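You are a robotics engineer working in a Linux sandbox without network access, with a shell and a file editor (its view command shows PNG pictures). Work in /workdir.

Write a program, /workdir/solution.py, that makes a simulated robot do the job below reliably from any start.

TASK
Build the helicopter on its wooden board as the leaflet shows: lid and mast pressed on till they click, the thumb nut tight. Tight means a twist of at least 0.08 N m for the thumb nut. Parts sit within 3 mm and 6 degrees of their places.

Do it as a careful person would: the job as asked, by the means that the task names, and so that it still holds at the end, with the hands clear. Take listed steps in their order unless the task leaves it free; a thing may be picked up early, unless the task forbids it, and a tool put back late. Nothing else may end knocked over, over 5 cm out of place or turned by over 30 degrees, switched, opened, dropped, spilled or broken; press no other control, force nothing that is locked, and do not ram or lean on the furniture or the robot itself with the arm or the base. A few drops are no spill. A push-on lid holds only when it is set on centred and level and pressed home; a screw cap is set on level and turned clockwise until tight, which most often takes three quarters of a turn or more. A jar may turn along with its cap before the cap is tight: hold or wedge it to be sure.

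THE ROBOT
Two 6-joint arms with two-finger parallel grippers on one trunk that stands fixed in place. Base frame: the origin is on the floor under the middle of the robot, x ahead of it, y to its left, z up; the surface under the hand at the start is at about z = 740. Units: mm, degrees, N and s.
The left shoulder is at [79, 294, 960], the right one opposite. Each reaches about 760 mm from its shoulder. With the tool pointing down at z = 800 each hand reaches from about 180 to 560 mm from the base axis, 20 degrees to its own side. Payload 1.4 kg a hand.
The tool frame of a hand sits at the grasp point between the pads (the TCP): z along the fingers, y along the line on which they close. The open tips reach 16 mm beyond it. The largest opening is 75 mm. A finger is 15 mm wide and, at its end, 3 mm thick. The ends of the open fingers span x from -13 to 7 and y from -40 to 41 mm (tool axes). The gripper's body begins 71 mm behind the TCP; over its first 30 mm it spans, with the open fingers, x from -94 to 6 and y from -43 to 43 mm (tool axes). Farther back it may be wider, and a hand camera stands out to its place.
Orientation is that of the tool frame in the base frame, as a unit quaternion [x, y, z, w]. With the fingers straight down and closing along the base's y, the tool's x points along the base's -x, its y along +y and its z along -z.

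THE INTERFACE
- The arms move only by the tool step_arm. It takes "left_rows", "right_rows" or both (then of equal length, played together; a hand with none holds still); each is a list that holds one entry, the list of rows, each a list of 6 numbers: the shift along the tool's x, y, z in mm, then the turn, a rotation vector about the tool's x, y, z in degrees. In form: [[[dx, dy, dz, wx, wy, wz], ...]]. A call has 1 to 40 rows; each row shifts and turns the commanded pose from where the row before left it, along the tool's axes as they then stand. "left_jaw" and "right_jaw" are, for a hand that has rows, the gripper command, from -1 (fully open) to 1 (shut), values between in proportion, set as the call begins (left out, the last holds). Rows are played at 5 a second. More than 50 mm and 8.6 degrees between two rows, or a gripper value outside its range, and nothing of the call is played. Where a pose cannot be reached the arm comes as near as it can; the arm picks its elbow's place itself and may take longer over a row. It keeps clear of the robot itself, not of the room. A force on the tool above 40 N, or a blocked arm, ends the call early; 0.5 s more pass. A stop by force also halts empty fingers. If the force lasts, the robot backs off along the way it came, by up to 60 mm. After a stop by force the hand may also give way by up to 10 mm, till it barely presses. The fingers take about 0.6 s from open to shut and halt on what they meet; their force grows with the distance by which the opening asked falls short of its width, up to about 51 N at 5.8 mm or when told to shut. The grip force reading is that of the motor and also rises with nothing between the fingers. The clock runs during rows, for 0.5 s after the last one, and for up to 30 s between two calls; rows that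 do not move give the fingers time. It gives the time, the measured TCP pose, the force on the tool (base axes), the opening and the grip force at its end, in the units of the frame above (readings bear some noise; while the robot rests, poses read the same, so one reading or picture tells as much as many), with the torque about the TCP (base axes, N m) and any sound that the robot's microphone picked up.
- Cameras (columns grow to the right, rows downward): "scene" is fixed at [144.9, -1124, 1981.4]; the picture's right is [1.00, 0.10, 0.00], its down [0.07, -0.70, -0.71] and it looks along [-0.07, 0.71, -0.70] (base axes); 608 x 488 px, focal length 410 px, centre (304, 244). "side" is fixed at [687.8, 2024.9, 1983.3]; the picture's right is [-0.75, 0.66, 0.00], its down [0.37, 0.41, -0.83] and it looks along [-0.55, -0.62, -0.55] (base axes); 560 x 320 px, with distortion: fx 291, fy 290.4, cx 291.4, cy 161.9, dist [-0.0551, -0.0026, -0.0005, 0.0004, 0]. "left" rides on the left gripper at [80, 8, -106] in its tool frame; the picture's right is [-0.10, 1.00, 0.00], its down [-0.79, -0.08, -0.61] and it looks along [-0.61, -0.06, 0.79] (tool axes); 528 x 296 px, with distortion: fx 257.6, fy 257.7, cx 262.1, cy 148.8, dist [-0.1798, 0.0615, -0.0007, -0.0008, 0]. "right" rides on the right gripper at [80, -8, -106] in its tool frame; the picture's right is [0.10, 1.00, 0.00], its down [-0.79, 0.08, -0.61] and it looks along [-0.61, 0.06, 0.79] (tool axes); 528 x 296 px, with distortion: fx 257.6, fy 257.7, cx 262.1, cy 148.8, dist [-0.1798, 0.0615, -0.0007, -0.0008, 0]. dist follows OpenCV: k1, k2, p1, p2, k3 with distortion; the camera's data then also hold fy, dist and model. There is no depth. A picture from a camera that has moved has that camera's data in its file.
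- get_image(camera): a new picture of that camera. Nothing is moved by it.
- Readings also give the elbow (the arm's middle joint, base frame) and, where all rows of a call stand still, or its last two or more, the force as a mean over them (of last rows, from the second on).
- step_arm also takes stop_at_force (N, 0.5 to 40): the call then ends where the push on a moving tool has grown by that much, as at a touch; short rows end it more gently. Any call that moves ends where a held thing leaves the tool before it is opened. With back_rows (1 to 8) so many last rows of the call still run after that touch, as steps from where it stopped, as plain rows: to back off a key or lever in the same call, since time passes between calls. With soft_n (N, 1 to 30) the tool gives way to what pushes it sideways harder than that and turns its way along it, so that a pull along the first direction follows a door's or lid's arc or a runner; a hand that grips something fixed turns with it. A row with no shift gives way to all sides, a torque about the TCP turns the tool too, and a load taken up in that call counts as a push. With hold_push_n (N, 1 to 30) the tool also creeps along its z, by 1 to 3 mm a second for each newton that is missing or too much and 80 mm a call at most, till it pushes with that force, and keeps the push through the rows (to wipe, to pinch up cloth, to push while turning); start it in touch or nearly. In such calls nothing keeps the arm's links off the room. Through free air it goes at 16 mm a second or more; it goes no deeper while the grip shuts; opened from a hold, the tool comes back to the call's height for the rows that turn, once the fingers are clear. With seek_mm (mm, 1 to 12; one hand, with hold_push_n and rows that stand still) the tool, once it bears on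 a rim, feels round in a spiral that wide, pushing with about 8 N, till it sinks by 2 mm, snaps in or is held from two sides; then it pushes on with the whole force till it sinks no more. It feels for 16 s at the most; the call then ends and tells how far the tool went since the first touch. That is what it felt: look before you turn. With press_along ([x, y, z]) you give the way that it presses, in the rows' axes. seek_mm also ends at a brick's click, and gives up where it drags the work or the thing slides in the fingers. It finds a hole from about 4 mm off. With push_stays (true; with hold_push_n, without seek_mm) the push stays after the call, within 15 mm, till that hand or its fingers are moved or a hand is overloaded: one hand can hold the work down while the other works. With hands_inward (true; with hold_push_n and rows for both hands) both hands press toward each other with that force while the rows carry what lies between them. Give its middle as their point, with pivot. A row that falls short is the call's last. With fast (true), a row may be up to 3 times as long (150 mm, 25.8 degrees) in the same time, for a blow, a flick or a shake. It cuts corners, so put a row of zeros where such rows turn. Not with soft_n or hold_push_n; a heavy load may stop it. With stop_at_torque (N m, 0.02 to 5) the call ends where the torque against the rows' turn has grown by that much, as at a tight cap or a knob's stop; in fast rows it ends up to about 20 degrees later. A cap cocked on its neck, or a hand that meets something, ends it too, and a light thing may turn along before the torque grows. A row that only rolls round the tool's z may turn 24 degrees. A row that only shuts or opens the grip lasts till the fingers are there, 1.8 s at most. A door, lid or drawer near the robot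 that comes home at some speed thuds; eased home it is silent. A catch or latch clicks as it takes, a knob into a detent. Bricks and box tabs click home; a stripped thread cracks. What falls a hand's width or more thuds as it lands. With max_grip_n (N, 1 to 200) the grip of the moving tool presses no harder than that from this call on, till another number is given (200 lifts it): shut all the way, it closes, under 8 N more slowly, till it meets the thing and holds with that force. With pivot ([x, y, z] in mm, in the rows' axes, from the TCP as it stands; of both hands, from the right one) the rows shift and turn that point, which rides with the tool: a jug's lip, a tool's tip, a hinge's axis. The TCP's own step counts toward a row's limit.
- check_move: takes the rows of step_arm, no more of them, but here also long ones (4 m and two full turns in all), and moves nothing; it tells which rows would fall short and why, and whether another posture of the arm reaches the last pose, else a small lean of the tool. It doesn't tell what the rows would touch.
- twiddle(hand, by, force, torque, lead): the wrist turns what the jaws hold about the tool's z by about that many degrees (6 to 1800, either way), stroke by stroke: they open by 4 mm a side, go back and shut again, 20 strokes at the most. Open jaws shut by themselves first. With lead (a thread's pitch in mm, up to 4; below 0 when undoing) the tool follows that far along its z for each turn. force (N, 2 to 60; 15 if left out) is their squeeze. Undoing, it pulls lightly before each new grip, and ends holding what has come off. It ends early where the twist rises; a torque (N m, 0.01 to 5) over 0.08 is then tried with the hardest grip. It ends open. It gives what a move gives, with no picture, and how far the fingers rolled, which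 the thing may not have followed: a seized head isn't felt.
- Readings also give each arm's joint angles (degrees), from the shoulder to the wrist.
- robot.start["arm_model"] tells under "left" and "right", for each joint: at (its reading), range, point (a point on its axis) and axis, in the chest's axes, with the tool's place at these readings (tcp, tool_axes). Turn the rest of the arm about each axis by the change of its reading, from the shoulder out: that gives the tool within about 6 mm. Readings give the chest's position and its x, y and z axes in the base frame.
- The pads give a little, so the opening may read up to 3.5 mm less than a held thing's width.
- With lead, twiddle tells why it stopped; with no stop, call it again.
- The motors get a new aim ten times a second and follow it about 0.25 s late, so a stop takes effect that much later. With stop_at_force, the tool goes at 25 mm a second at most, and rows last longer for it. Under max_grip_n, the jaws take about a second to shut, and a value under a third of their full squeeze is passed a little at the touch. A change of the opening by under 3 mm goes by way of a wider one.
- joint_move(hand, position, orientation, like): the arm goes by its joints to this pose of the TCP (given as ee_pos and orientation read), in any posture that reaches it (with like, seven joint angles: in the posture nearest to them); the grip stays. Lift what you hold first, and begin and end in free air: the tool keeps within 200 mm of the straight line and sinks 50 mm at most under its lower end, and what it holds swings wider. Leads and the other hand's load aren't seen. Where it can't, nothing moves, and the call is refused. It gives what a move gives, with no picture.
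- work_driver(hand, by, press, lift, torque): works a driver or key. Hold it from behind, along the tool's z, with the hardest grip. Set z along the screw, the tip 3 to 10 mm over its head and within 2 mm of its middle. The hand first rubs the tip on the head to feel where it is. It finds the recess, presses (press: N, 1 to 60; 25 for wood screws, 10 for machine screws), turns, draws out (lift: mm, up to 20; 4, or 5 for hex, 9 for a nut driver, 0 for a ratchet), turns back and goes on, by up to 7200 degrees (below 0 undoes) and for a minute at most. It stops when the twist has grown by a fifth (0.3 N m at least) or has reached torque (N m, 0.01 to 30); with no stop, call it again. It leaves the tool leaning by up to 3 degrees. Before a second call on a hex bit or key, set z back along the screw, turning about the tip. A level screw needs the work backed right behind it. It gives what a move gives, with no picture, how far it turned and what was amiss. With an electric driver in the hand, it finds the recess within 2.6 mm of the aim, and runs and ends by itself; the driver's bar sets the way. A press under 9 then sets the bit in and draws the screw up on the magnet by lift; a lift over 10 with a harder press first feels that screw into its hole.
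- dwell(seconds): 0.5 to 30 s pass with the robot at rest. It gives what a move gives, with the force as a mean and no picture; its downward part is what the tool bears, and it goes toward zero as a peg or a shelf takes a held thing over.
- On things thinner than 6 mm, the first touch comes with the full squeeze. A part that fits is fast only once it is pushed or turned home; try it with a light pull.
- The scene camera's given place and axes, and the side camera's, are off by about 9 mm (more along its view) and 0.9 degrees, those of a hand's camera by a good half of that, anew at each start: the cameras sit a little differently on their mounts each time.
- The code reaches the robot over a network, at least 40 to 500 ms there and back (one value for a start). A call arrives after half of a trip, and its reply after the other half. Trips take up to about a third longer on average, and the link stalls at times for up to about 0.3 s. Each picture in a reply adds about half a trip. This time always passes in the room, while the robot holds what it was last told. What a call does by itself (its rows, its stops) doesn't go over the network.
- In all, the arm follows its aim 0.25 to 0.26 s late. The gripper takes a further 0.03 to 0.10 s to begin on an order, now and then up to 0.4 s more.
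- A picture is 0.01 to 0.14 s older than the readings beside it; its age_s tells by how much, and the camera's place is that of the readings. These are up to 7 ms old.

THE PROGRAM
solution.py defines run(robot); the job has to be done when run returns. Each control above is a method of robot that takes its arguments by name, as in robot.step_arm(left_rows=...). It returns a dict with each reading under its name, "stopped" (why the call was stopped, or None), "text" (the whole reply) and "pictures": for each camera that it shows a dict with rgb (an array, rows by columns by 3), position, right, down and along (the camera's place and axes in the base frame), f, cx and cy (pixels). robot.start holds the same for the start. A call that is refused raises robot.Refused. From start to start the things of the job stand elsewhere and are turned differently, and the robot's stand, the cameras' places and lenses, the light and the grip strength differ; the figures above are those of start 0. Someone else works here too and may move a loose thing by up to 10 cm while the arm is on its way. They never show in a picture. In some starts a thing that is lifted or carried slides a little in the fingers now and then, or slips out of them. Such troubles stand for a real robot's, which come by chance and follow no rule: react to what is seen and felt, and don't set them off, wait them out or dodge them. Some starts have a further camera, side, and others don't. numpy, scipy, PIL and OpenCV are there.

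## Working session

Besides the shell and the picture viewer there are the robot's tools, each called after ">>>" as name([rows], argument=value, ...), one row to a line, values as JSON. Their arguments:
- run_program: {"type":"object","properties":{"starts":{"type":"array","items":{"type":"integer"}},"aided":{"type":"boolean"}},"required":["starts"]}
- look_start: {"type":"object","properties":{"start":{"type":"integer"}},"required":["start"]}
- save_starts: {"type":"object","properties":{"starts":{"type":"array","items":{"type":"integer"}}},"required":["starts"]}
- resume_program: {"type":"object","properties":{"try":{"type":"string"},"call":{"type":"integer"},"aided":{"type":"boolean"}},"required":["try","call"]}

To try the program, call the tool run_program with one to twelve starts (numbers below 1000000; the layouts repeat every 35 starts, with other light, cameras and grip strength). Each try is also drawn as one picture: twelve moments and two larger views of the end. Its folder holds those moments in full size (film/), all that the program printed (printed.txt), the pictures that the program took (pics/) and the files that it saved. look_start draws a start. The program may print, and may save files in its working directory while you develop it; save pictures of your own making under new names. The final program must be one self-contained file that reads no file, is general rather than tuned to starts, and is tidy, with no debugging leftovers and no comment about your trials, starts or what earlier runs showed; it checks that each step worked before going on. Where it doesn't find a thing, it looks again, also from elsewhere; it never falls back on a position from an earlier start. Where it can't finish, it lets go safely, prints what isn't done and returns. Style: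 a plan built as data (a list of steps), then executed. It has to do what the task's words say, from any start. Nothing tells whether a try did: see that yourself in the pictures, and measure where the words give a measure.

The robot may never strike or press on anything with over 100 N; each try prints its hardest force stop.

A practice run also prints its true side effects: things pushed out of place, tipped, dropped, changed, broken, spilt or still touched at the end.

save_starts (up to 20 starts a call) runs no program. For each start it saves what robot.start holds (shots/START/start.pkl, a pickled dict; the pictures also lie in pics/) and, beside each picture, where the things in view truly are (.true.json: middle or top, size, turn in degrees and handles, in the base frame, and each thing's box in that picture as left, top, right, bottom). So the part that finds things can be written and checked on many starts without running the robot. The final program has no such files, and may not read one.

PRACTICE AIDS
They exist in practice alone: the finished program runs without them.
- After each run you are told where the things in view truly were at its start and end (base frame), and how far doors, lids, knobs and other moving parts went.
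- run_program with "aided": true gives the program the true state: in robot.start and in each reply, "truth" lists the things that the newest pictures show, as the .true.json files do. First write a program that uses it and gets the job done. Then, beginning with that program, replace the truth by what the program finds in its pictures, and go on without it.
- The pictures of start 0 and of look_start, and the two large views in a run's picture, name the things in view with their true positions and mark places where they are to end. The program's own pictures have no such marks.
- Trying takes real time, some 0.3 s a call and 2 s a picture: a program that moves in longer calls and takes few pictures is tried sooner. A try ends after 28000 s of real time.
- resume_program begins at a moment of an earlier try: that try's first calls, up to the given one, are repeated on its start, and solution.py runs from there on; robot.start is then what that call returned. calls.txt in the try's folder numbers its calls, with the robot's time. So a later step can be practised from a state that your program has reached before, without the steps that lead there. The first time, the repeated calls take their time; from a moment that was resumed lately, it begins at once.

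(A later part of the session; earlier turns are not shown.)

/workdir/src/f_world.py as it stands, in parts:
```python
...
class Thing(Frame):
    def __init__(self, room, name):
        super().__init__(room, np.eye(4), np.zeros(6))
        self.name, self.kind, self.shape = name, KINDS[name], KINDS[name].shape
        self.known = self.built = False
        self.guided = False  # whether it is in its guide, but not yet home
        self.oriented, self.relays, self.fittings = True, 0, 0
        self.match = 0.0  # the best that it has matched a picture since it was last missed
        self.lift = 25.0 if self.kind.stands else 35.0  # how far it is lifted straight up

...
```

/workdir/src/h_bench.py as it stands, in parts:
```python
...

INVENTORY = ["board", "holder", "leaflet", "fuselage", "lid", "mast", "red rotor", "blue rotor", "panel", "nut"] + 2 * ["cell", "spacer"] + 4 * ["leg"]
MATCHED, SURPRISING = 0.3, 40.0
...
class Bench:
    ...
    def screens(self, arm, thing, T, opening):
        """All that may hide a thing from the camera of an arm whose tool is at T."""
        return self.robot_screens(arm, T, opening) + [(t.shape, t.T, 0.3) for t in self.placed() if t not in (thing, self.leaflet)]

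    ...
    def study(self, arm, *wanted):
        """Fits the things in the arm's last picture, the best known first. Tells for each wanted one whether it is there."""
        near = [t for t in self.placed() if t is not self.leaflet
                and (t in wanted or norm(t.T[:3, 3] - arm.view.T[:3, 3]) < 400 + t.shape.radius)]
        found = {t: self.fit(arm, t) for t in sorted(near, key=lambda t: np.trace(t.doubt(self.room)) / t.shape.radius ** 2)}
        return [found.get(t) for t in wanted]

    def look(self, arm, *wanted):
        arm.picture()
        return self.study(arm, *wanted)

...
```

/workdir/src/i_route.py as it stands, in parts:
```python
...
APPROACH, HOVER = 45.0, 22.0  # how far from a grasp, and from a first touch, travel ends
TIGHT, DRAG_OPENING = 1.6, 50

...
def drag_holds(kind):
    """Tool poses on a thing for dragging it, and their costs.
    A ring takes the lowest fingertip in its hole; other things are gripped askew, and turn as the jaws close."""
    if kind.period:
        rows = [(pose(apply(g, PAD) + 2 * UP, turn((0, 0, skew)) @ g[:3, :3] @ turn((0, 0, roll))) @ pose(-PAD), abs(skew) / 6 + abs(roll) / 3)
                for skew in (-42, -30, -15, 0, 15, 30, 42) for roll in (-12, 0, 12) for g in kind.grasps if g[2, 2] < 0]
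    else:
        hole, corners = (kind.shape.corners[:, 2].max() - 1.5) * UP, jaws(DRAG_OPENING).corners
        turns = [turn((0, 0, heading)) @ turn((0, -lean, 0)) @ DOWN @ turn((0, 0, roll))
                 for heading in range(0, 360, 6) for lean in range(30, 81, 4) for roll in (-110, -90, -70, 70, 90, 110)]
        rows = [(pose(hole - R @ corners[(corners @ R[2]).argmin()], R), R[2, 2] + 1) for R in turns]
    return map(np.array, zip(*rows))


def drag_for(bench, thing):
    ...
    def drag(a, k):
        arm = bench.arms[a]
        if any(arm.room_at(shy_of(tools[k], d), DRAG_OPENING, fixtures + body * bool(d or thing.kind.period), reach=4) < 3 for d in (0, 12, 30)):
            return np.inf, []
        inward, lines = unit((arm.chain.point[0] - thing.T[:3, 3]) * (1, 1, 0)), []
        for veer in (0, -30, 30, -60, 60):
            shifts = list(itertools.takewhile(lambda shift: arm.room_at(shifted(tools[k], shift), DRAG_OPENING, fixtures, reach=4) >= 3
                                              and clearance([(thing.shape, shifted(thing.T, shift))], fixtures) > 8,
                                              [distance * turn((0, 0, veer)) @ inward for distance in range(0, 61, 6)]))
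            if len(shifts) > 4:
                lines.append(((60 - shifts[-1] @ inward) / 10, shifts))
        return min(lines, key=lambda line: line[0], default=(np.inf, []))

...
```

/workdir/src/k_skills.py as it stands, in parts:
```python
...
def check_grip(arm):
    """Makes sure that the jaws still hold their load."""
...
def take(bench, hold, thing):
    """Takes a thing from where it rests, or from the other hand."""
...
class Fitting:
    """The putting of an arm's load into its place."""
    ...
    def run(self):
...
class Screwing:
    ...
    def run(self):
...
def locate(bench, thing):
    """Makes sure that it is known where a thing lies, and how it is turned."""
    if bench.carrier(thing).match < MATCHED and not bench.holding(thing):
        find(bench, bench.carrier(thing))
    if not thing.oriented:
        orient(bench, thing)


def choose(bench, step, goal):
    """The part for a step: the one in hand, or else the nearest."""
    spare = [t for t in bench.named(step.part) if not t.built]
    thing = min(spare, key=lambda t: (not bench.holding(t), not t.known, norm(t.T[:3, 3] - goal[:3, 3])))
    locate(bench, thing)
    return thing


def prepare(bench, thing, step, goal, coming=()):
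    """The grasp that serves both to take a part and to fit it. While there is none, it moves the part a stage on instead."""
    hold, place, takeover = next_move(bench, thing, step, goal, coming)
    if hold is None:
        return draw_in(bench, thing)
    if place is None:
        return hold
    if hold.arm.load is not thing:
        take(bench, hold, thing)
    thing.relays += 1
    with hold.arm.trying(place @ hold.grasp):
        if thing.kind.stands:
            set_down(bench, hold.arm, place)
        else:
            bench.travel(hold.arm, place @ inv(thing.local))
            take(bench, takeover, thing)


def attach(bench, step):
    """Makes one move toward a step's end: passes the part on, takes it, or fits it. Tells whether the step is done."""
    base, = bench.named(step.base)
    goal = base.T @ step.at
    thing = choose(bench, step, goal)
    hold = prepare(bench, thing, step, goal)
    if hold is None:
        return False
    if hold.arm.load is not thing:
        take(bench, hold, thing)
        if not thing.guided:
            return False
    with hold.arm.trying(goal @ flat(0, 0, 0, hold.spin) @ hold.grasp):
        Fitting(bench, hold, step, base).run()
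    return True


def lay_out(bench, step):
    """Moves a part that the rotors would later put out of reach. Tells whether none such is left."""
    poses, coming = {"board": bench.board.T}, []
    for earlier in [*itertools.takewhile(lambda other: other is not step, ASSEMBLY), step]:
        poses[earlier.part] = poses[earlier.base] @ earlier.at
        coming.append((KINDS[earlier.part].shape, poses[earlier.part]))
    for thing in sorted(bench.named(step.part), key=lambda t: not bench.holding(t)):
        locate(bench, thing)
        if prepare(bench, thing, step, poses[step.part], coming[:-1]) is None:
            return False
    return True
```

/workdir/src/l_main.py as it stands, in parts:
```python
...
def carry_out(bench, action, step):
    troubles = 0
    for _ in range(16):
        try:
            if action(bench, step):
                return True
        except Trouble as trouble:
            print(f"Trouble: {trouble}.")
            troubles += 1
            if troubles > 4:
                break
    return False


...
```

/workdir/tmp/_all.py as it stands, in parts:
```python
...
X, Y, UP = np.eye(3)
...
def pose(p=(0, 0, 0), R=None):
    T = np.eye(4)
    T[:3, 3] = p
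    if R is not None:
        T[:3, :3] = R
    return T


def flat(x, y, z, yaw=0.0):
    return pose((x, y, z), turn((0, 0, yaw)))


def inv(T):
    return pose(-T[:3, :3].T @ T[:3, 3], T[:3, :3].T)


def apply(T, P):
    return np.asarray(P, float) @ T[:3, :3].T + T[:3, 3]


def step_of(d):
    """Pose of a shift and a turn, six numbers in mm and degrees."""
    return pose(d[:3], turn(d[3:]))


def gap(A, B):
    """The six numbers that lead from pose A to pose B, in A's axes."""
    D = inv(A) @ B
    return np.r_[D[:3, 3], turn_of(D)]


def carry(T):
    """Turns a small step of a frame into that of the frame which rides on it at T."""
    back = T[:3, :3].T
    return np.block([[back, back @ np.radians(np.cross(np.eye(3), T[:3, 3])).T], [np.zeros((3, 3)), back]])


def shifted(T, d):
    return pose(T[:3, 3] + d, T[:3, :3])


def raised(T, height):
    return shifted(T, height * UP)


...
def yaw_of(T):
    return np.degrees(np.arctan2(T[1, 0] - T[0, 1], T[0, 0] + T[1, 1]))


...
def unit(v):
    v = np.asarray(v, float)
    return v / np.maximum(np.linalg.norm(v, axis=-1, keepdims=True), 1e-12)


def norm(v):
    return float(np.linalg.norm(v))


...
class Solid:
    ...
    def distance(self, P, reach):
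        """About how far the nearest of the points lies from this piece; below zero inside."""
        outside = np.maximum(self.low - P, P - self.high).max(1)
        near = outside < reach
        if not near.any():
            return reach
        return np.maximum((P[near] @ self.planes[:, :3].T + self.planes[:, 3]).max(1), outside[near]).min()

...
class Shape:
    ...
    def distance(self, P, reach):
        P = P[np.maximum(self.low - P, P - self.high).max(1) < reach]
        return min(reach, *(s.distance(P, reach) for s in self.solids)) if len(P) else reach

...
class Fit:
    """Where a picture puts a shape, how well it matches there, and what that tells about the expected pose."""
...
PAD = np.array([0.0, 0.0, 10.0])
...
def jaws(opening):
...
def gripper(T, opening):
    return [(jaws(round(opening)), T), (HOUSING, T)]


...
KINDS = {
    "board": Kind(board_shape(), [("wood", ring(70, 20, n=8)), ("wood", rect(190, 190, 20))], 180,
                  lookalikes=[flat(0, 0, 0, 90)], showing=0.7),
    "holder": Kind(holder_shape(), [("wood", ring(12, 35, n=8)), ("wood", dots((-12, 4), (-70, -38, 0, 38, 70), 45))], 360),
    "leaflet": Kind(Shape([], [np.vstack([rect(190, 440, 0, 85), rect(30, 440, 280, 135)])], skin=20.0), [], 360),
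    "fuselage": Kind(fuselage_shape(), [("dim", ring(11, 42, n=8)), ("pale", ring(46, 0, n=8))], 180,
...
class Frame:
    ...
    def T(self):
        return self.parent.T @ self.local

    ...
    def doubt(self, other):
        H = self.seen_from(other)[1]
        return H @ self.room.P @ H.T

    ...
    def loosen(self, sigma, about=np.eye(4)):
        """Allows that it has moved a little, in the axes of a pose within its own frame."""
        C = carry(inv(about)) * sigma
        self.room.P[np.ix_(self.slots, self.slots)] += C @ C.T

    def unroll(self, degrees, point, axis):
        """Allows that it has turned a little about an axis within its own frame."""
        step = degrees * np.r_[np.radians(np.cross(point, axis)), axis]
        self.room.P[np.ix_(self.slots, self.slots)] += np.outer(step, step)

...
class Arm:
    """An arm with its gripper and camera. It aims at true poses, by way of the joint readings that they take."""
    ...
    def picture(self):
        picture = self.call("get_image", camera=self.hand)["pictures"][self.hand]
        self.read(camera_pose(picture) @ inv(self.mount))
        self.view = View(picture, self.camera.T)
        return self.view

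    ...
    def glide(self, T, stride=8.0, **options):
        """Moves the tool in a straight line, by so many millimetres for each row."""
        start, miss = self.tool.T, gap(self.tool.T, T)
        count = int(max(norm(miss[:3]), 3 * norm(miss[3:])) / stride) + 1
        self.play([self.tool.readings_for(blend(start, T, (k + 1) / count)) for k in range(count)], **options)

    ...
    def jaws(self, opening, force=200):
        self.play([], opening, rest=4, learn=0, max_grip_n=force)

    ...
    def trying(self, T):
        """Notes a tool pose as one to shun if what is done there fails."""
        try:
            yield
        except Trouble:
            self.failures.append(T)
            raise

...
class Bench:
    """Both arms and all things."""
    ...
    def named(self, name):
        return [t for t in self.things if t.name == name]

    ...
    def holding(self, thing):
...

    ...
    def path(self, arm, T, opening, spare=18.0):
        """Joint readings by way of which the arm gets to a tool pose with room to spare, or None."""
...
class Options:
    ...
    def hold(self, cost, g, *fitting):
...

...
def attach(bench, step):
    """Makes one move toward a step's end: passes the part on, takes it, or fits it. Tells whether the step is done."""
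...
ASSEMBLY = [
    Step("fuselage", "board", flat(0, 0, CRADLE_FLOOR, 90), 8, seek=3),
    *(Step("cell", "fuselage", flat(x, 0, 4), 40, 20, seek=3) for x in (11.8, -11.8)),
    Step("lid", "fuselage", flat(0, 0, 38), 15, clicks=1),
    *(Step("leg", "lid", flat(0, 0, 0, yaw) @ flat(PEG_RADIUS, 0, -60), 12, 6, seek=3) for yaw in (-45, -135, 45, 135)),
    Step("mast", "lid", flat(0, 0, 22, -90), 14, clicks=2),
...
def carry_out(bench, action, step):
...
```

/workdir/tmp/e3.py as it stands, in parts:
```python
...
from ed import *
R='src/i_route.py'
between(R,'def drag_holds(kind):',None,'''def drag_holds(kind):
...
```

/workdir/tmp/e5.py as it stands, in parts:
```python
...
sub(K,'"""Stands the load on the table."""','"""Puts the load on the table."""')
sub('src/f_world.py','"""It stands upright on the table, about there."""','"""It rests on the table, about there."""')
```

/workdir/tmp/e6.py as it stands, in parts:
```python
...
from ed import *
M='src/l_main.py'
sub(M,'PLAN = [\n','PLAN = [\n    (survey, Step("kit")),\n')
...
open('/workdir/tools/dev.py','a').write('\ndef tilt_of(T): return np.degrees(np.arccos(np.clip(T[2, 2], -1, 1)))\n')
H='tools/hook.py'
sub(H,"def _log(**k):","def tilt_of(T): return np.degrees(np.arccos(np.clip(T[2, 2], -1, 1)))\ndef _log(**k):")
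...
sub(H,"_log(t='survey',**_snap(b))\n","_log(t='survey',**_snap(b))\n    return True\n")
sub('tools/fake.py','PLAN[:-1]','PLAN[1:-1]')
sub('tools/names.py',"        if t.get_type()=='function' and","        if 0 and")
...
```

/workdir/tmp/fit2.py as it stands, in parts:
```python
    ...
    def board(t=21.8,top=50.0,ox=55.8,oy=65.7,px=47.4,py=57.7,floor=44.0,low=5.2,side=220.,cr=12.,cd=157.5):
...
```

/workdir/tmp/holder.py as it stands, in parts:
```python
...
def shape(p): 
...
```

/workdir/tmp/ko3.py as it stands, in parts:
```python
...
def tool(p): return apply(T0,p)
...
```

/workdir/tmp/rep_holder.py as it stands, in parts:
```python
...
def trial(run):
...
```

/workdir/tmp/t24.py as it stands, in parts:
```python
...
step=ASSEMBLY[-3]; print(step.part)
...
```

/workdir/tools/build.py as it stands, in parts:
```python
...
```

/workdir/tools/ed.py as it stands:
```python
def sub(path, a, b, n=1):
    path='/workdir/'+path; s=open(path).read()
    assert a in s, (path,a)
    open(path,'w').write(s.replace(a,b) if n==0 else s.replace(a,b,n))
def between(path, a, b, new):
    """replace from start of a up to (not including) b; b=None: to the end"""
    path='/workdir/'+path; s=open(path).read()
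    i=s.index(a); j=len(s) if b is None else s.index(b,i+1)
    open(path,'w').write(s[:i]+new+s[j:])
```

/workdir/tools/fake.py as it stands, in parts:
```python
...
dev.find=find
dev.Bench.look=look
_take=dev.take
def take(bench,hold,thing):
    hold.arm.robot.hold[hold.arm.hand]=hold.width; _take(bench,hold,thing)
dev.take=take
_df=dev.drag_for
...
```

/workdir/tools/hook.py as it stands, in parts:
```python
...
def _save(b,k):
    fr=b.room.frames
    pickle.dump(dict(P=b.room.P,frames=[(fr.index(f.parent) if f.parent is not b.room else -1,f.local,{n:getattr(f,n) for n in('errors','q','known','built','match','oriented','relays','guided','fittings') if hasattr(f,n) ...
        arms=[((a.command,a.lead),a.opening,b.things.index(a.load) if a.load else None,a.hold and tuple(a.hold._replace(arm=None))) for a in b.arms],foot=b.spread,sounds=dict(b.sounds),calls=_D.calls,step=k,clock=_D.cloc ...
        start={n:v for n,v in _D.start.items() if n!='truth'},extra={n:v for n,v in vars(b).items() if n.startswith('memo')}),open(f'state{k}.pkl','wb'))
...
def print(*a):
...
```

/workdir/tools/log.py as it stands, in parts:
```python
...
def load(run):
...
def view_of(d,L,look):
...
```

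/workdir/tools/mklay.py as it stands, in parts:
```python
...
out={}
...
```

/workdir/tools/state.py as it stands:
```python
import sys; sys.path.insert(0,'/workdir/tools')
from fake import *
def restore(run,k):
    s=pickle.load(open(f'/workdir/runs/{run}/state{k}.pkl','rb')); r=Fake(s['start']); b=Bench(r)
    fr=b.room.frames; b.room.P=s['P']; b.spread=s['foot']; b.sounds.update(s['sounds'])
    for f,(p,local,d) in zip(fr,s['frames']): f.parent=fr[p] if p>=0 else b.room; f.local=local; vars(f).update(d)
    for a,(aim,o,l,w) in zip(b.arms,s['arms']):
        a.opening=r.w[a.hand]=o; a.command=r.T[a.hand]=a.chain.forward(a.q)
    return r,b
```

```bash
cd /workdir && cat > tmp/sl2.py <<'E'
import sys; sys.path.insert(0,'/workdir/tools')
from log import *
for r in sys.argv[1:]:
    d,L=load(r); out=[]; N=0; t0=time.process_time(); gains=[]
    for e in L:
        if e['t']!='look': continue
        k=int(e['hand']=='right'); T,C,w,_,_=e['arms'][k]
        for i in e['wanted'][:1]:
            fs=[f for f in L if f['t']=='fit' and f['n']==e['n'] and f['i']==i]
            if not fs: continue
            n,TT,_,_=e['things'][i]; pad=apply(inv(TT)@T,PAD)
            if KINDS[n].shape.distance(pad[None],20)>8 or w>58 or not hasattr(KINDS[n],'width') or np.abs(KINDS[n].width-w).min()>3: continue
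            f=fs[0]
            if f['match']>0.62: continue
            N+=1; v=view_of(d,L,e); ex=C@f['rel']@inv(step_of(f['step'])); a=e['arms']
            scr=[(*g,1.5) for g in gripper(T,w)[:1]+gripper(a[1-k][0],a[1-k][2])]+[(KINDS[m].shape,P,0.3) for j,(m,P,pl,_) in enumerate(e['things']) if pl and j!=i and m!='leaflet']
            padT=inv(ex)@T@pose(PAD); Cc=carry(inv(padT))*(2.2,0.3,2.2,1,5,1); doubt=Cc@Cc.T+np.diag(f['sigma']**2)*0.5
            down=-unit(UP-T[:3,1]*T[2,1])
            fits=[Fit(v,KINDS[n].shape,shifted(ex,s*down),doubt,scr) for s in (4,10,16)]
            b=max(fits,key=lambda x:x.match*(x.seen>=18)); g=b.match-f['match']; gains.append(g)
            mv=gap(ex@padT,b.T@padT)
            if g>0.05: out.append(f"{e['call']}{n[:4]} {f['match']:.2f}>{b.match:.2f} n{f['seen']}>{b.seen} dn{(T[:3,:3]@mv[:3])@down:.0f} |{norm(mv[:3]):.0f}| r{mv[4]:.0f}")
    print(r,N,f'{time.process_time()-t0:.0f}s',*out,sep='  ',flush=True)
E
export OMP_NUM_THREADS=1 OPENBLAS_NUM_THREADS=1; (python tmp/sl2.py 018_start44 018_start64 020_start77 018_start35 018_start38 018_start47 > tmp/o1.txt & python tmp/sl2.py 020_start84 020_start88 020_start91 020_start73 018_start39 018_start59 > tmp/o2.txt; wait); cat tmp/o1.txt tmp/o2.txt
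```

```text
018_start44  51  7s  177lid 0.22>0.55 n328>339 dn7 |7| r-1  373leg 0.62>0.68 n86>86 dn1 |3| r0  435leg 0.52>0.61 n133>123 dn1 |5| r0  442leg 0.56>0.61 n102>97 dn2 |3| r0  469leg 0.56>0.63 n116>110 dn2 |3| r0  472leg 0.53>0.63 n101>91 dn3 |5| r0  483leg 0.60>0.65 n84>74 dn1 |3| r-0  671spac 0.54>0.72 n70>69 dn3 |5| r-2  678spac 0.59>0.66 n71>70 dn2 |3| r0
018_start64  50  7s  99cell 0.60>0.65 n111>109 dn1 |2| r-0  228leg 0.54>0.68 n76>62 dn3 |5| r1  231leg 0.59>0.71 n77>88 dn2 |5| r0  242leg 0.57>0.66 n73>58 dn2 |4| r1  287leg 0.58>0.63 n134>129 dn2 |4| r0  480red  0.44>0.50 n252>251 dn0 |3| r1  483red  0.44>0.51 n255>256 dn1 |3| r1  533spac 0.62>0.70 n71>72 dn5 |5| r-1  692pane 0.60>0.66 n327>331 dn1 |3| r-0  730nut 0.61>0.68 n79>79 dn-1 |3| r2
020_start77  34  5s  49fuse 0.28>0.59 n310>296 dn15 |15| r-5  54fuse 0.54>0.62 n294>295 dn3 |4| r-0  57fuse 0.53>0.61 n294>294 dn3 |3| r0  75fuse 0.54>0.61 n272>270 dn3 |3| r-0  134cell 0.59>0.72 n120>120 dn-1 |2| r7  161lid 0.24>0.63 n347>342 dn7 |7| r-7
018_start35  82  11s  54fuse 0.44>0.52 n308>309 dn1 |1| r0  92cell 0.52>0.57 n111>144 dn2 |2| r9  105cell 0.38>0.50 n67>72 dn-1 |1| r3  130cell 0.61>0.74 n121>116 dn-0 |1| r6  141cell 0.44>0.61 n67>69 dn-1 |2| r6  229leg 0.47>0.52 n154>149 dn0 |0| r-2  284leg 0.50>0.57 n143>134 dn17 |17| r7  350leg 0.48>0.54 n141>126 dn0 |6| r-0  352leg 0.47>0.52 n136>127 dn3 |6| r0  357leg 0.52>0.59 n112>105 dn2 |4| r0  369leg 0.51>0.61 n95>89 dn2 |4| r0  372leg 0.47>0.55 n105>102 dn2 |4| r0  384leg 0.53>0.59 n122>113 dn3 |5| r0  387leg 0.51>0.58 n102>100 dn3 |5| r0  401leg 0.49>0.59 n106>99 dn3 |6| r0  404leg 0.51>0.57 n109>99 dn3 |5| r0  412leg 0.52>0.61 n79>73 dn2 |5| r0  449leg 0.48>0.54 n64>62 dn2 |4| r0  452leg 0.50>0.60 n57>49 dn2 |4| r2  472leg 0.48>0.62 n49>22 dn15 |15| r-2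  571spac 0.49>0.55 n66>65 dn1 |3| r-2  578spac 0.51>0.70 n67>37 dn0 |1| r2  581spac 0.54>0.70 n65>48 dn1 |1| r8
018_start38  14  2s  49fuse 0.41>0.53 n307>304 dn5 |6| r-1  57fuse 0.50>0.55 n303>287 dn4 |7| r-2  69fuse 0.47>0.56 n277>270 dn4 |6| r-1  94cell 0.59>0.73 n113>111 dn-0 |0| r5  111cell 0.61>0.67 n62>61 dn0 |0| r4
018_start47  5  1s  87fuse 0.45>0.51 n303>300 dn4 |7| r-1  89fuse 0.41>0.49 n303>303 dn2 |3| r2  94fuse 0.43>0.52 n303>303 dn2 |3| r1  97fuse 0.44>0.51 n302>303 dn2 |2| r1  106fuse 0.43>0.49 n276>274 dn2 |3| r0
020_start84  7  1s  136fuse 0.25>0.56 n305>305 dn19 |19| r2  138fuse 0.41>0.61 n303>306 dn16 |17| r5  164fuse 0.51>0.59 n298>297 dn3 |5| r1  169fuse 0.52>0.60 n299>297 dn3 |3| r0  172fuse 0.54>0.60 n298>297 dn2 |3| r0  229cell 0.39>0.57 n64>65 dn1 |3| r3
020_start88  73  10s  139cell 0.56>0.72 n117>112 dn-0 |2| r8  211leg 0.58>0.65 n81>80 dn3 |4| r-4  218leg 0.58>0.63 n222>217 dn7 |7| r2  319leg 0.44>0.52 n143>127 dn4 |7| r0  322leg 0.39>0.45 n139>127 dn4 |7| r-1  327leg 0.41>0.47 n121>100 dn4 |7| r-4  371leg 0.43>0.51 n136>129 dn4 |6| r1  373leg 0.48>0.55 n136>131 dn3 |5| r-1  378leg 0.52>0.65 n113>105 dn3 |6| r-0  381leg 0.52>0.62 n115>108 dn3 |5| r-0  393leg 0.54>0.65 n97>88 dn3 |5| r-0  504spac 0.59>0.71 n72>74 dn3 |4| r-1  509spac 0.53>0.66 n74>74 dn3 |4| r-0  512spac 0.55>0.66 n74>73 dn2 |4| r-0  534spac 0.61>0.75 n48>48 dn1 |1| r7  587spac 0.60>0.71 n72>70 dn3 |4| r-0  594spac 0.55>0.61 n77>75 dn2 |2| r-1  615spac 0.51>0.65 n55>44 dn1 |1| r6  681nut 0.57>0.65 n76>79 dn-1 |3| r2  691nut 0.55>0.61 n77>80 dn-1 |2| r2
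020_start91  37  5s  464red  0.39>0.52 n219>214 dn0 |5| r4  466red  0.41>0.54 n237>242 dn2 |4| r2  468red  0.44>0.53 n238>241 dn1 |3| r1  525blue 0.48>0.55 n230>229 dn1 |3| r-0  533blue 0.50>0.56 n231>230 dn2 |3| r-1  547blue 0.44>0.52 n192>167 dn2 |3| r-2
020_start73  49  7s  47fuse 0.50>0.56 n302>300 dn3 |7| r-2  49fuse 0.50>0.55 n303>303 dn1 |1| r1  69fuse 0.50>0.59 n276>272 dn3 |6| r-1  140cell 0.57>0.66 n75>76 dn-1 |1| r7  323leg 0.55>0.61 n122>110 dn2 |2| r-2  455red  0.40>0.45 n363>355 dn1 |1| r-4  503spac 0.55>0.68 n73>73 dn1 |3| r-2  510spac 0.60>0.66 n71>71 dn1 |2| r-1  595spac 0.62>0.67 n74>73 dn1 |3| r0  598spac 0.61>0.67 n71>69 dn1 |3| r0  646pane 0.58>0.63 n335>336 dn1 |3| r-0  672nut 0.57>0.63 n62>64 dn0 |2| r-1  679nut 0.58>0.64 n62>64 dn-0 |2| r-1
018_start39  54  8s  199cell 0.60>0.73 n114>116 dn-0 |1| r2  202cell 0.56>0.67 n114>116 dn1 |1| r-3  355leg 0.58>0.64 n149>140 dn0 |4| r0  362leg 0.58>0.63 n71>67 dn2 |5| r-1  442leg 0.61>0.69 n195>184 dn5 |7| r3  445leg 0.59>0.69 n194>186 dn5 |6| r3  460leg 0.55>0.68 n144>142 dn4 |5| r-0  571red  0.41>0.47 n334>334 dn-1 |1| r4  574red  0.43>0.48 n342>340 dn0 |1| r3  582red  0.41>0.46 n340>340 dn0 |0| r2  603red  0.36>0.47 n329>304 dn2 |2| r3  620spac 0.61>0.67 n70>69 dn0 |1| r2  625spac 0.61>0.66 n71>66 dn1 |3| r-1  643spac 0.56>0.63 n53>52 dn-0 |1| r1  664blue 0.47>0.52 n224>222 dn2 |4| r-1  687blue 0.38>0.47 n173>171 dn1 |4| r-1
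018_start59  63  8s  47spac 0.60>0.67 n72>50 dn1 |2| r8  49spac 0.51>0.65 n69>49 dn1 |1| r7  113cell 0.62>0.70 n120>94 dn0 |2| r1  142cell 0.49>0.56 n112>110 dn1 |2| r1  367leg 0.38>0.64 n147>141 dn2 |2| r4  372leg 0.47>0.65 n112>89 dn1 |2| r4  548spac 0.58>0.70 n69>67 dn2 |2| r-2  550spac 0.58>0.65 n69>69 dn1 |2| r-3  555spac 0.60>0.65 n69>69 dn1 |2| r-2  558spac 0.60>0.66 n69>69 dn1 |2| r-2  629spac 0.61>0.66 n73>71 dn1 |2| r-1  707nut 0.52>0.59 n62>64 dn0 |0| r3
```

```bash
cd /workdir && python - <<'E'
import sys; sys.path.insert(0,'tools')
from ed import *
between('src/h_bench.py','''    def fit(self, arm, thing):''','''        if fit.seen < 18:''','''    def trial(self, arm, thing, expected, leeway):
        """Fits a thing in the arm's last picture, near a pose and with some leeway over its doubt."""
        arm.view.T, screens = arm.camera.T, self.screens(arm, thing, arm.tool.T, arm.opening)
        return Fit(arm.view, thing.shape, expected, thing.doubt(arm.camera) + leeway @ leeway.T, screens)

    def fit(self, arm, thing):
        """Fits a thing and takes it in if it matches. None tells that too little of it shows."""
        fit = self.trial(arm, thing, thing.T, carry(pose(-thing.shape.middle)) * (0.8, 0.8, 0.8, 0.3, 0.3, 0.5))
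''')
between('src/k_skills.py','''def look_at_load(''','''    if False in found:''','''def notice_slide(bench, arm, pad):
    """Takes it that the load has slid down in the jaws if the last picture shows it clearly better there."""
    thing, closing = arm.load, arm.tool.T[:3, 1]
    leeway, down = carry(inv(pad)) * (2.2, 0.3, 2.2, 1, 5, 1), closing * closing[2] - UP
    held = bench.trial(arm, thing, thing.T, leeway / 4)
    if held.match < 0.5:
        fits = [bench.trial(arm, thing, shifted(thing.T, distance * down), leeway) for distance in (4, 10, 16, 22)]
        slid = max(fits, key=lambda fit: fit.match * (fit.seen > max(0.7 * held.seen, 18)))
        if slid.match > max(held.match + 0.18, 0.45) and ((thing.T - slid.T) @ pad)[2, 3] > 3.5:
            print(f"The {thing.name} has slid in the jaws.")
            thing.local = inv(arm.tool.T) @ slid.T
            thing.loosen((2, 0.2, 2, 1, 4, 1), pad)


def look_at_load(bench, arm, *watchers, roll=1.2):
    """Finds how the load sits in the jaws."""
    thing = arm.load
    check_grip(arm)
    pad = inv(thing.local) @ pose(PAD)
    spindle = pad[:3, 3], pad[:3, :3] @ arm.hold.spindle
    thing.loosen((0.3, 0.05, 0.3, 0.2, 0.5, 0.2), pad)
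    thing.unroll(roll * (thing.kind.period > 0), *spindle)
    arm.picture()
    notice_slide(bench, arm, pad)
    found = bench.study(arm, thing) + [bench.look(eye, thing)[0] for eye in watchers]
''')
between('src/k_skills.py','''    arm.glide(raised(T, 6) @ inv(thing.local))''','''    lain = pose(''','''    for height in (13, 7, 2.5, -1.5):
        arm.glide(raised(T, height) @ inv(thing.local), 4, learn=0.6 * (height > 10))
        if thing.T[2, 3] - T[2, 3] > height + 4.5:
            break
''')
E
export OMP_NUM_THREADS=1 OPENBLAS_NUM_THREADS=1; cat tmp/t82.py; python tmp/t82.py 2>&1 | tail -12
```

```text
import sys; sys.path.insert(0,'/workdir/tools')
from state import *
r,b=restore('020_start82',1)
t=[t for t in b.named('cell') if t.T[0,3]>700][0]; arm=b.arms[0]; print(t.T[:3,3],yaw_of(t.T), b.holder.T[:3,3], yaw_of(b.holder.T),b.leaflet.T[:3,3],yaw_of(b.leaflet.T),arm.tool.errors[:10],arm.tool.parent.T[:3,3])
fx=[f for f in b.fixtures(t)]
rows=[]; near=np.sign(apply(inv(t.T),arm.chain.point[0])[1])
for heading,lean,roll,y,z in itertools.product(range(-45,0,5),range(54,76,2),range(-30,31,6),(6,10,13),(44,47)):
    R=turn((0,0,heading))@turn((0,-lean,0))@DOWN@turn((0,0,roll))
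    pad=apply(t.T,(0,near*y,z)); T=pose(pad-R@PAD,R)
    m=arm.chain.margin(arm.tool.roughly_for(T))
    if m<2: continue
    room=arm.room_at(T,50,fx,reach=10)
    if room>2:
        c=t.T[:3,:3].T@R[:,1]
        rows.append((abs(np.degrees(np.arcsin(c[2]))),np.degrees(np.arctan(c[1]/c[0])),heading,lean,roll,y,z,m,room,arm.room_at(T,50,[(t.shape,t.T)],reach=10)))
rows=np.array(sorted(rows,key=lambda r:r[0]+abs(r[1])/3)); print(len(rows)); print(rows[:16].round(0))
R=turn((0,0,-34))@turn((0,-64,0))@DOWN@turn((0,0,12)); T=pose(apply(t.T,(0,near*10,47))-R@PAD,R); print(why(b,arm,T,50))
 [  5. -45. -35.  64.   6.  13.  47.  12.   6.   3.]
 [ 11. -38. -25.  64.  12.   6.  47.   7.   3.   4.]
 [ 11. -43. -30.  62.  12.  13.  44.   8.   7.   2.]
 [ 11. -43. -30.  62.  12.  13.  47.   9.   8.   3.]
 [ 11. -43. -30.  64.  12.   6.  47.   3.   5.   3.]
 [ 11. -43. -30.  64.  12.  10.  47.  14.   5.   3.]
 [ 11. -43. -30.  64.  12.  13.  47.  18.   5.   3.]
 [ 11. -48. -35.  64.  12.  10.  47.   9.   3.   2.]
 [ 11. -48. -35.  64.  12.  13.  47.  15.   5.   2.]
 [ 16. -41. -25.  62.  18.  10.  44.   3.   6.   3.]
 [ 16. -41. -25.  62.  18.  10.  47.   4.   7.   4.]]
(['jaws-cell10 2', 'hous-cell12 5'], 'margin 11')
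```

```bash
cd /workdir && ls runs/020_start82/*.pkl | tr '\n' ' '; python - <<'E'
import sys; sys.path.insert(0,'tools')
from ed import *
sub('src/i_route.py','TIGHT, DRAG_OPENING = 1.6, 50','TIGHT, DRAG_OPENING = 1.6, 56')
sub('src/i_route.py','for skew in (-42, -30, -15, 0, 15, 30, 42) for roll in (-12, 0, 12)','for skew in (-42, -36, -28, -15, 0, 15, 28, 36, 42) for roll in (-12, -6, 0, 6, 12)')
sub('src/i_route.py','reach=4) < 3 for d in (0, 12, 30))','reach=4) < 2.5 for d in (0, 12, 30))')
sub('src/i_route.py','reach=4) >= 3\n','reach=4) >= 2.5\n')
E
export OMP_NUM_THREADS=1 OPENBLAS_NUM_THREADS=1; python tools/log.py 020_start82 0 2000 n | tail -12 | cut -c1-150; cat > tmp/t82b.py <<'E'
import sys; sys.path.insert(0,'/workdir/tools')
from state import *
r,b=restore('020_start82',int(sys.argv[1]))
t=[t for t in b.named('cell') if t.T[0,3]>700][0]; print(t.T[:3,3],yaw_of(t.T))
for k in range(5):
    if dev.attach(b,ASSEMBLY[2]): print('done'); break
E
python tmp/t82b.py 2 2>&1 | tail -12
```

```text
runs/020_start82/log.pkl runs/020_start82/start.pkl runs/020_start82/state0.pkl runs/020_start82/state1.pkl 74 ## drag cell from [754.  38.]
74 ## Trouble: the cell is out of reach.
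74 ## drag cell from [754.  38.]
74 ## Trouble: the cell is out of reach.
74 ## drag cell from [754.  38.]
74 ## Trouble: the cell is out of reach.
74 ## drag cell from [754.  38.]
74 ## Trouble: the cell is out of reach.
74 ## drag cell from [754.  38.]
74 ## Trouble: the cell is out of reach.
74 ## 1 cell FAILED t=220 pics=33 cpu=118
76 ## Not done: attach the cell, attach the cell, attach the lid, attach the leg, attach the leg, attach the leg, attach the leg, attach the mast, att
Traceback (most recent call last):
  File "/workdir/tmp/t82b.py", line 3, in <module>
    r,b=restore('020_start82',int(sys.argv[1]))
        ~~~~~~~^^^^^^^^^^^^^^^^^^^^^^^^^^^^^^^^
  File "/workdir/tools/state.py", line 4, in restore
    s=pickle.load(open(f'/workdir/runs/{run}/state{k}.pkl','rb')); r=Fake(s['start']); b=Bench(r)
                  ~~~~^^^^^^^^^^^^^^^^^^^^^^^^^^^^^^^^^^^^^^^^^^
FileNotFoundError: [Errno 2] No such file or directory: '/workdir/runs/020_start82/state2.pkl'
```

```bash
cd /workdir && python - <<'E'
import sys; sys.path.insert(0,'tools')
from ed import *
between('src/k_skills.py','''def choose(bench, step, goal):''','''def prepare(''','''def choose(bench, step, goal):
    """The part for a step: the one that is under way, or else the nearest of those that have given the least trouble."""
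    spare = [t for t in bench.named(step.part) if not t.built]
    return min(spare, key=lambda t: (not (bench.holding(t) or t.guided), t.setbacks, not t.known, norm(t.T[:3, 3] - goal[:3, 3])))


''')
between('src/k_skills.py','''def attach(bench, step):''','''def lay_out(''','''def advance(bench, thing, step, base):
    """Makes one move toward a step's end: passes the part on, takes it, or fits it. Tells whether the step is done."""
    locate(bench, thing)
    goal = base.T @ step.at
    hold = prepare(bench, thing, step, goal)
    if hold is None:
        return False
    if hold.arm.load is not thing:
        take(bench, hold, thing)
        if not thing.guided:
            return False
    with hold.arm.trying(goal @ flat(0, 0, 0, hold.spin) @ hold.grasp):
        Fitting(bench, hold, step, base).run()
    return True


def attach(bench, step):
    """Goes on with the part that is under way, or else with the nearest of those that have given the least trouble."""
    base, = bench.named(step.base)
    thing = min((t for t in bench.named(step.part) if not t.built),
                key=lambda t: (not (bench.holding(t) or t.guided), t.setbacks, not t.known, norm((t.T - base.T @ step.at)[:3, 3])))
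    try:
        return advance(bench, thing, step, base)
    except Trouble:
        thing.setbacks += 1
        raise


''')
between('src/k_skills.py','''def choose(bench, step, goal):''','''def prepare(''','')
sub('src/f_world.py','self.oriented, self.relays, self.fittings = True, 0, 0','self.oriented, self.relays, self.fittings, self.setbacks = True, 0, 0, 0')
E
export OMP_NUM_THREADS=1 OPENBLAS_NUM_THREADS=1; cat > tmp/t82b.py <<'E'
import sys; sys.path.insert(0,'/workdir/tools')
from state import *
r,b=restore('020_start82',1)
print(b.board.T[:2,3],[t.T[:2,3] for t in b.named('cell')])
for st in ASSEMBLY[1:3]:
    print('\n',dev.carry_out(b,dev.attach,st))
E
python tmp/t82b.py 2>&1 | tail -12; python tools/names.py
```

```text
    look_at_load(bench, arm, roll=5)
    ~~~~~~~~~~~~^^^^^^^^^^^^^^^^^^^^
  File "/workdir/tmp/_all.py", line 1789, in look_at_load
    arm.picture()
    ~~~~~~~~~~~^^
  File "/workdir/tmp/_all.py", line 934, in picture
    picture = self.call("get_image", camera=self.hand)["pictures"][self.hand]
              ~~~~~~~~~^^^^^^^^^^^^^^^^^^^^^^^^^^^^^^^
  File "/workdir/tmp/_all.py", line 926, in call
    reply = getattr(self.robot, control)(**arguments)
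            ~~~~~~~^^^^^^^^^^^^^^^^^^^^^
AttributeError: 'Fake' object has no attribute 'get_image'
long lines 1
```

```bash
cd /workdir && python - <<'E'
import sys; sys.path.insert(0,'tools')
from ed import *
sub('tools/fake.py','dev.Bench.look=look\n','dev.Bench.look=look\ndev.Arm.picture=lambda a:None\ndev.notice_slide=lambda *a:None\ndev.Bench.study=look\n')
E
export OMP_NUM_THREADS=1 OPENBLAS_NUM_THREADS=1; python tmp/t82b.py 2>&1 | tail -12
```

```text
[ 513.63 -167.03] [array([753.51,  38.31]), array([678.26, 157.4 ])]
DRAG cell [754.  38.] <left lean 64 ydip 0.19 yaw -144 pull [-38.  46.] pad [ 0. 10. 47.] margin 10 room 4 0s> L2.8t60d12 
 True
DRAG cell [678. 157.] <left lean 36 ydip 0.06 yaw -96 pull [-58.  14.] pad [ 0. 10. 47.] margin 29 room 3 0s> L5.2t28>relay R1.2t12d12 
 True
```

```bash
cd /workdir && python - <<'E'
import sys; sys.path.insert(0,'tools')
from ed import *
sub('src/l_main.py','''        except Trouble as trouble:
            print(f"Trouble: {trouble}.")
            troubles''','''        except (Trouble, ValueError) as trouble:
            print(f"Trouble: {trouble}.")
            troubles''')
sub('tools/hook.py',"'guided','fittings')","'guided','fittings','setbacks')")
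E
export OMP_NUM_THREADS=1 OPENBLAS_NUM_THREADS=1; awk 'length>150{print FILENAME": "FNR}' src/*.py; (timeout 400 python tools/fake.py 18 21 > tmp/o1.txt 2>&1 & timeout 400 python tools/fake.py 9 19 > tmp/o2.txt 2>&1; wait); cat tmp/o1.txt tmp/o2.txt
```

```text
src/h_bench.py: 3

#18 board [ 465. -120.] |  |  |  |  | fuse R0.0t8 | cell R1.2t12d12 | cell L2.0t40d16 | lid L2.6t36 | leg L9.7t49@47>relay | leg L9.9t53@27>relay | leg L2.3t24d6@92 | leg R13.7t70@82>relay R2.6t64d3@92 | mast R0.1t16 | red  R2.7t40@19 | spac R2.0t20d6[7s] | blue R2.2t24@10 | spac R2.0t20d6 | pane R0.3t24 | nut R1.6t24 | screw r lean 27 span 112 calls 370 rows 2500 pics 219 cpu 51

#21 board [415. -20.] |  |  |  |  | fuse L0.0t8 | cell L1.2t12d12 | cell L1.4t16d12 | lid R1.3t20 | leg L2.1t0d3@92 | leg L10.2t48@27>relay | leg L2.0t20d6@92 | leg L3.4t12d6@92 | mast R0.2t20 | red  R2.7t32d3@19 | spac R2.1t24d6[6s] | blue R1.7t24@10 | spac R2.1t24d6[11s] | pane R0.3t24 | nut R1.9t32 | screw r lean 27 span 112 calls 352 rows 2362 pics 204 cpu 57

#9 board [ 365. -170.] |  |  R7.6t8>relay[24s] |  |  | fuse R0.4t0 | cell R1.0t0d12 | cell R1.3t12d12 | lid L1.7t28 | leg L9.8t58@47>relay | leg L9.8t53@27>relay | leg L2.0t20d6@92 | leg R2.5t32d6@92 | mast R0.2t8 | red  R2.2t20d3@11 | spac R1.9t16d3 | blue R1.4t16@10 | spac R1.8t12d3[20s] | pane R0.2t16 | nut R1.6t12 | screw r lean 9 span 112 calls 368 rows 2525 pics 214 cpu 98

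#19 board [365. -70.] |  |  R7.9t4>relay[20s] |  |  | fuse R0.2t12 | cell L1.2t12d12 | cell L1.4t16d12 | lid R0.7t4 | leg L2.2t4d3@92 | leg R10.0t53@27>relay | leg L2.0t20d6@92 | leg L3.7t0d6@92 | mast R0.2t16 | red  R2.2t20d3@11 | spac R2.0t16d3[9s] | blue R1.5t16@10 | spac R1.8t16d3[10s] | pane R0.2t20 | nut R2.0t24 | screw r lean 18 span 112 calls 366 rows 2546 pics 209 cpu 87
```

```bash
cd /workdir && python - <<'E'
import sys; sys.path.insert(0,'tools')
from ed import *
sub('src/h_bench.py','''INVENTORY = ["board", "holder", "leaflet", "fuselage", "lid", "mast", "red rotor", "blue rotor", "panel", "nut"] + 2 * ["cell", "spacer"] + 4 * ["leg"]''','''INVENTORY = ["board", "holder", "leaflet", "fuselage", "lid", "mast", "red rotor", "blue rotor", "panel", "nut",
             *2 * ["cell", "spacer"], *4 * ["leg"]]''')
E
python tools/names.py; cp -r src old/src_021; python tools/build.py dev
```

```text
long lines 0
2396 lines
```

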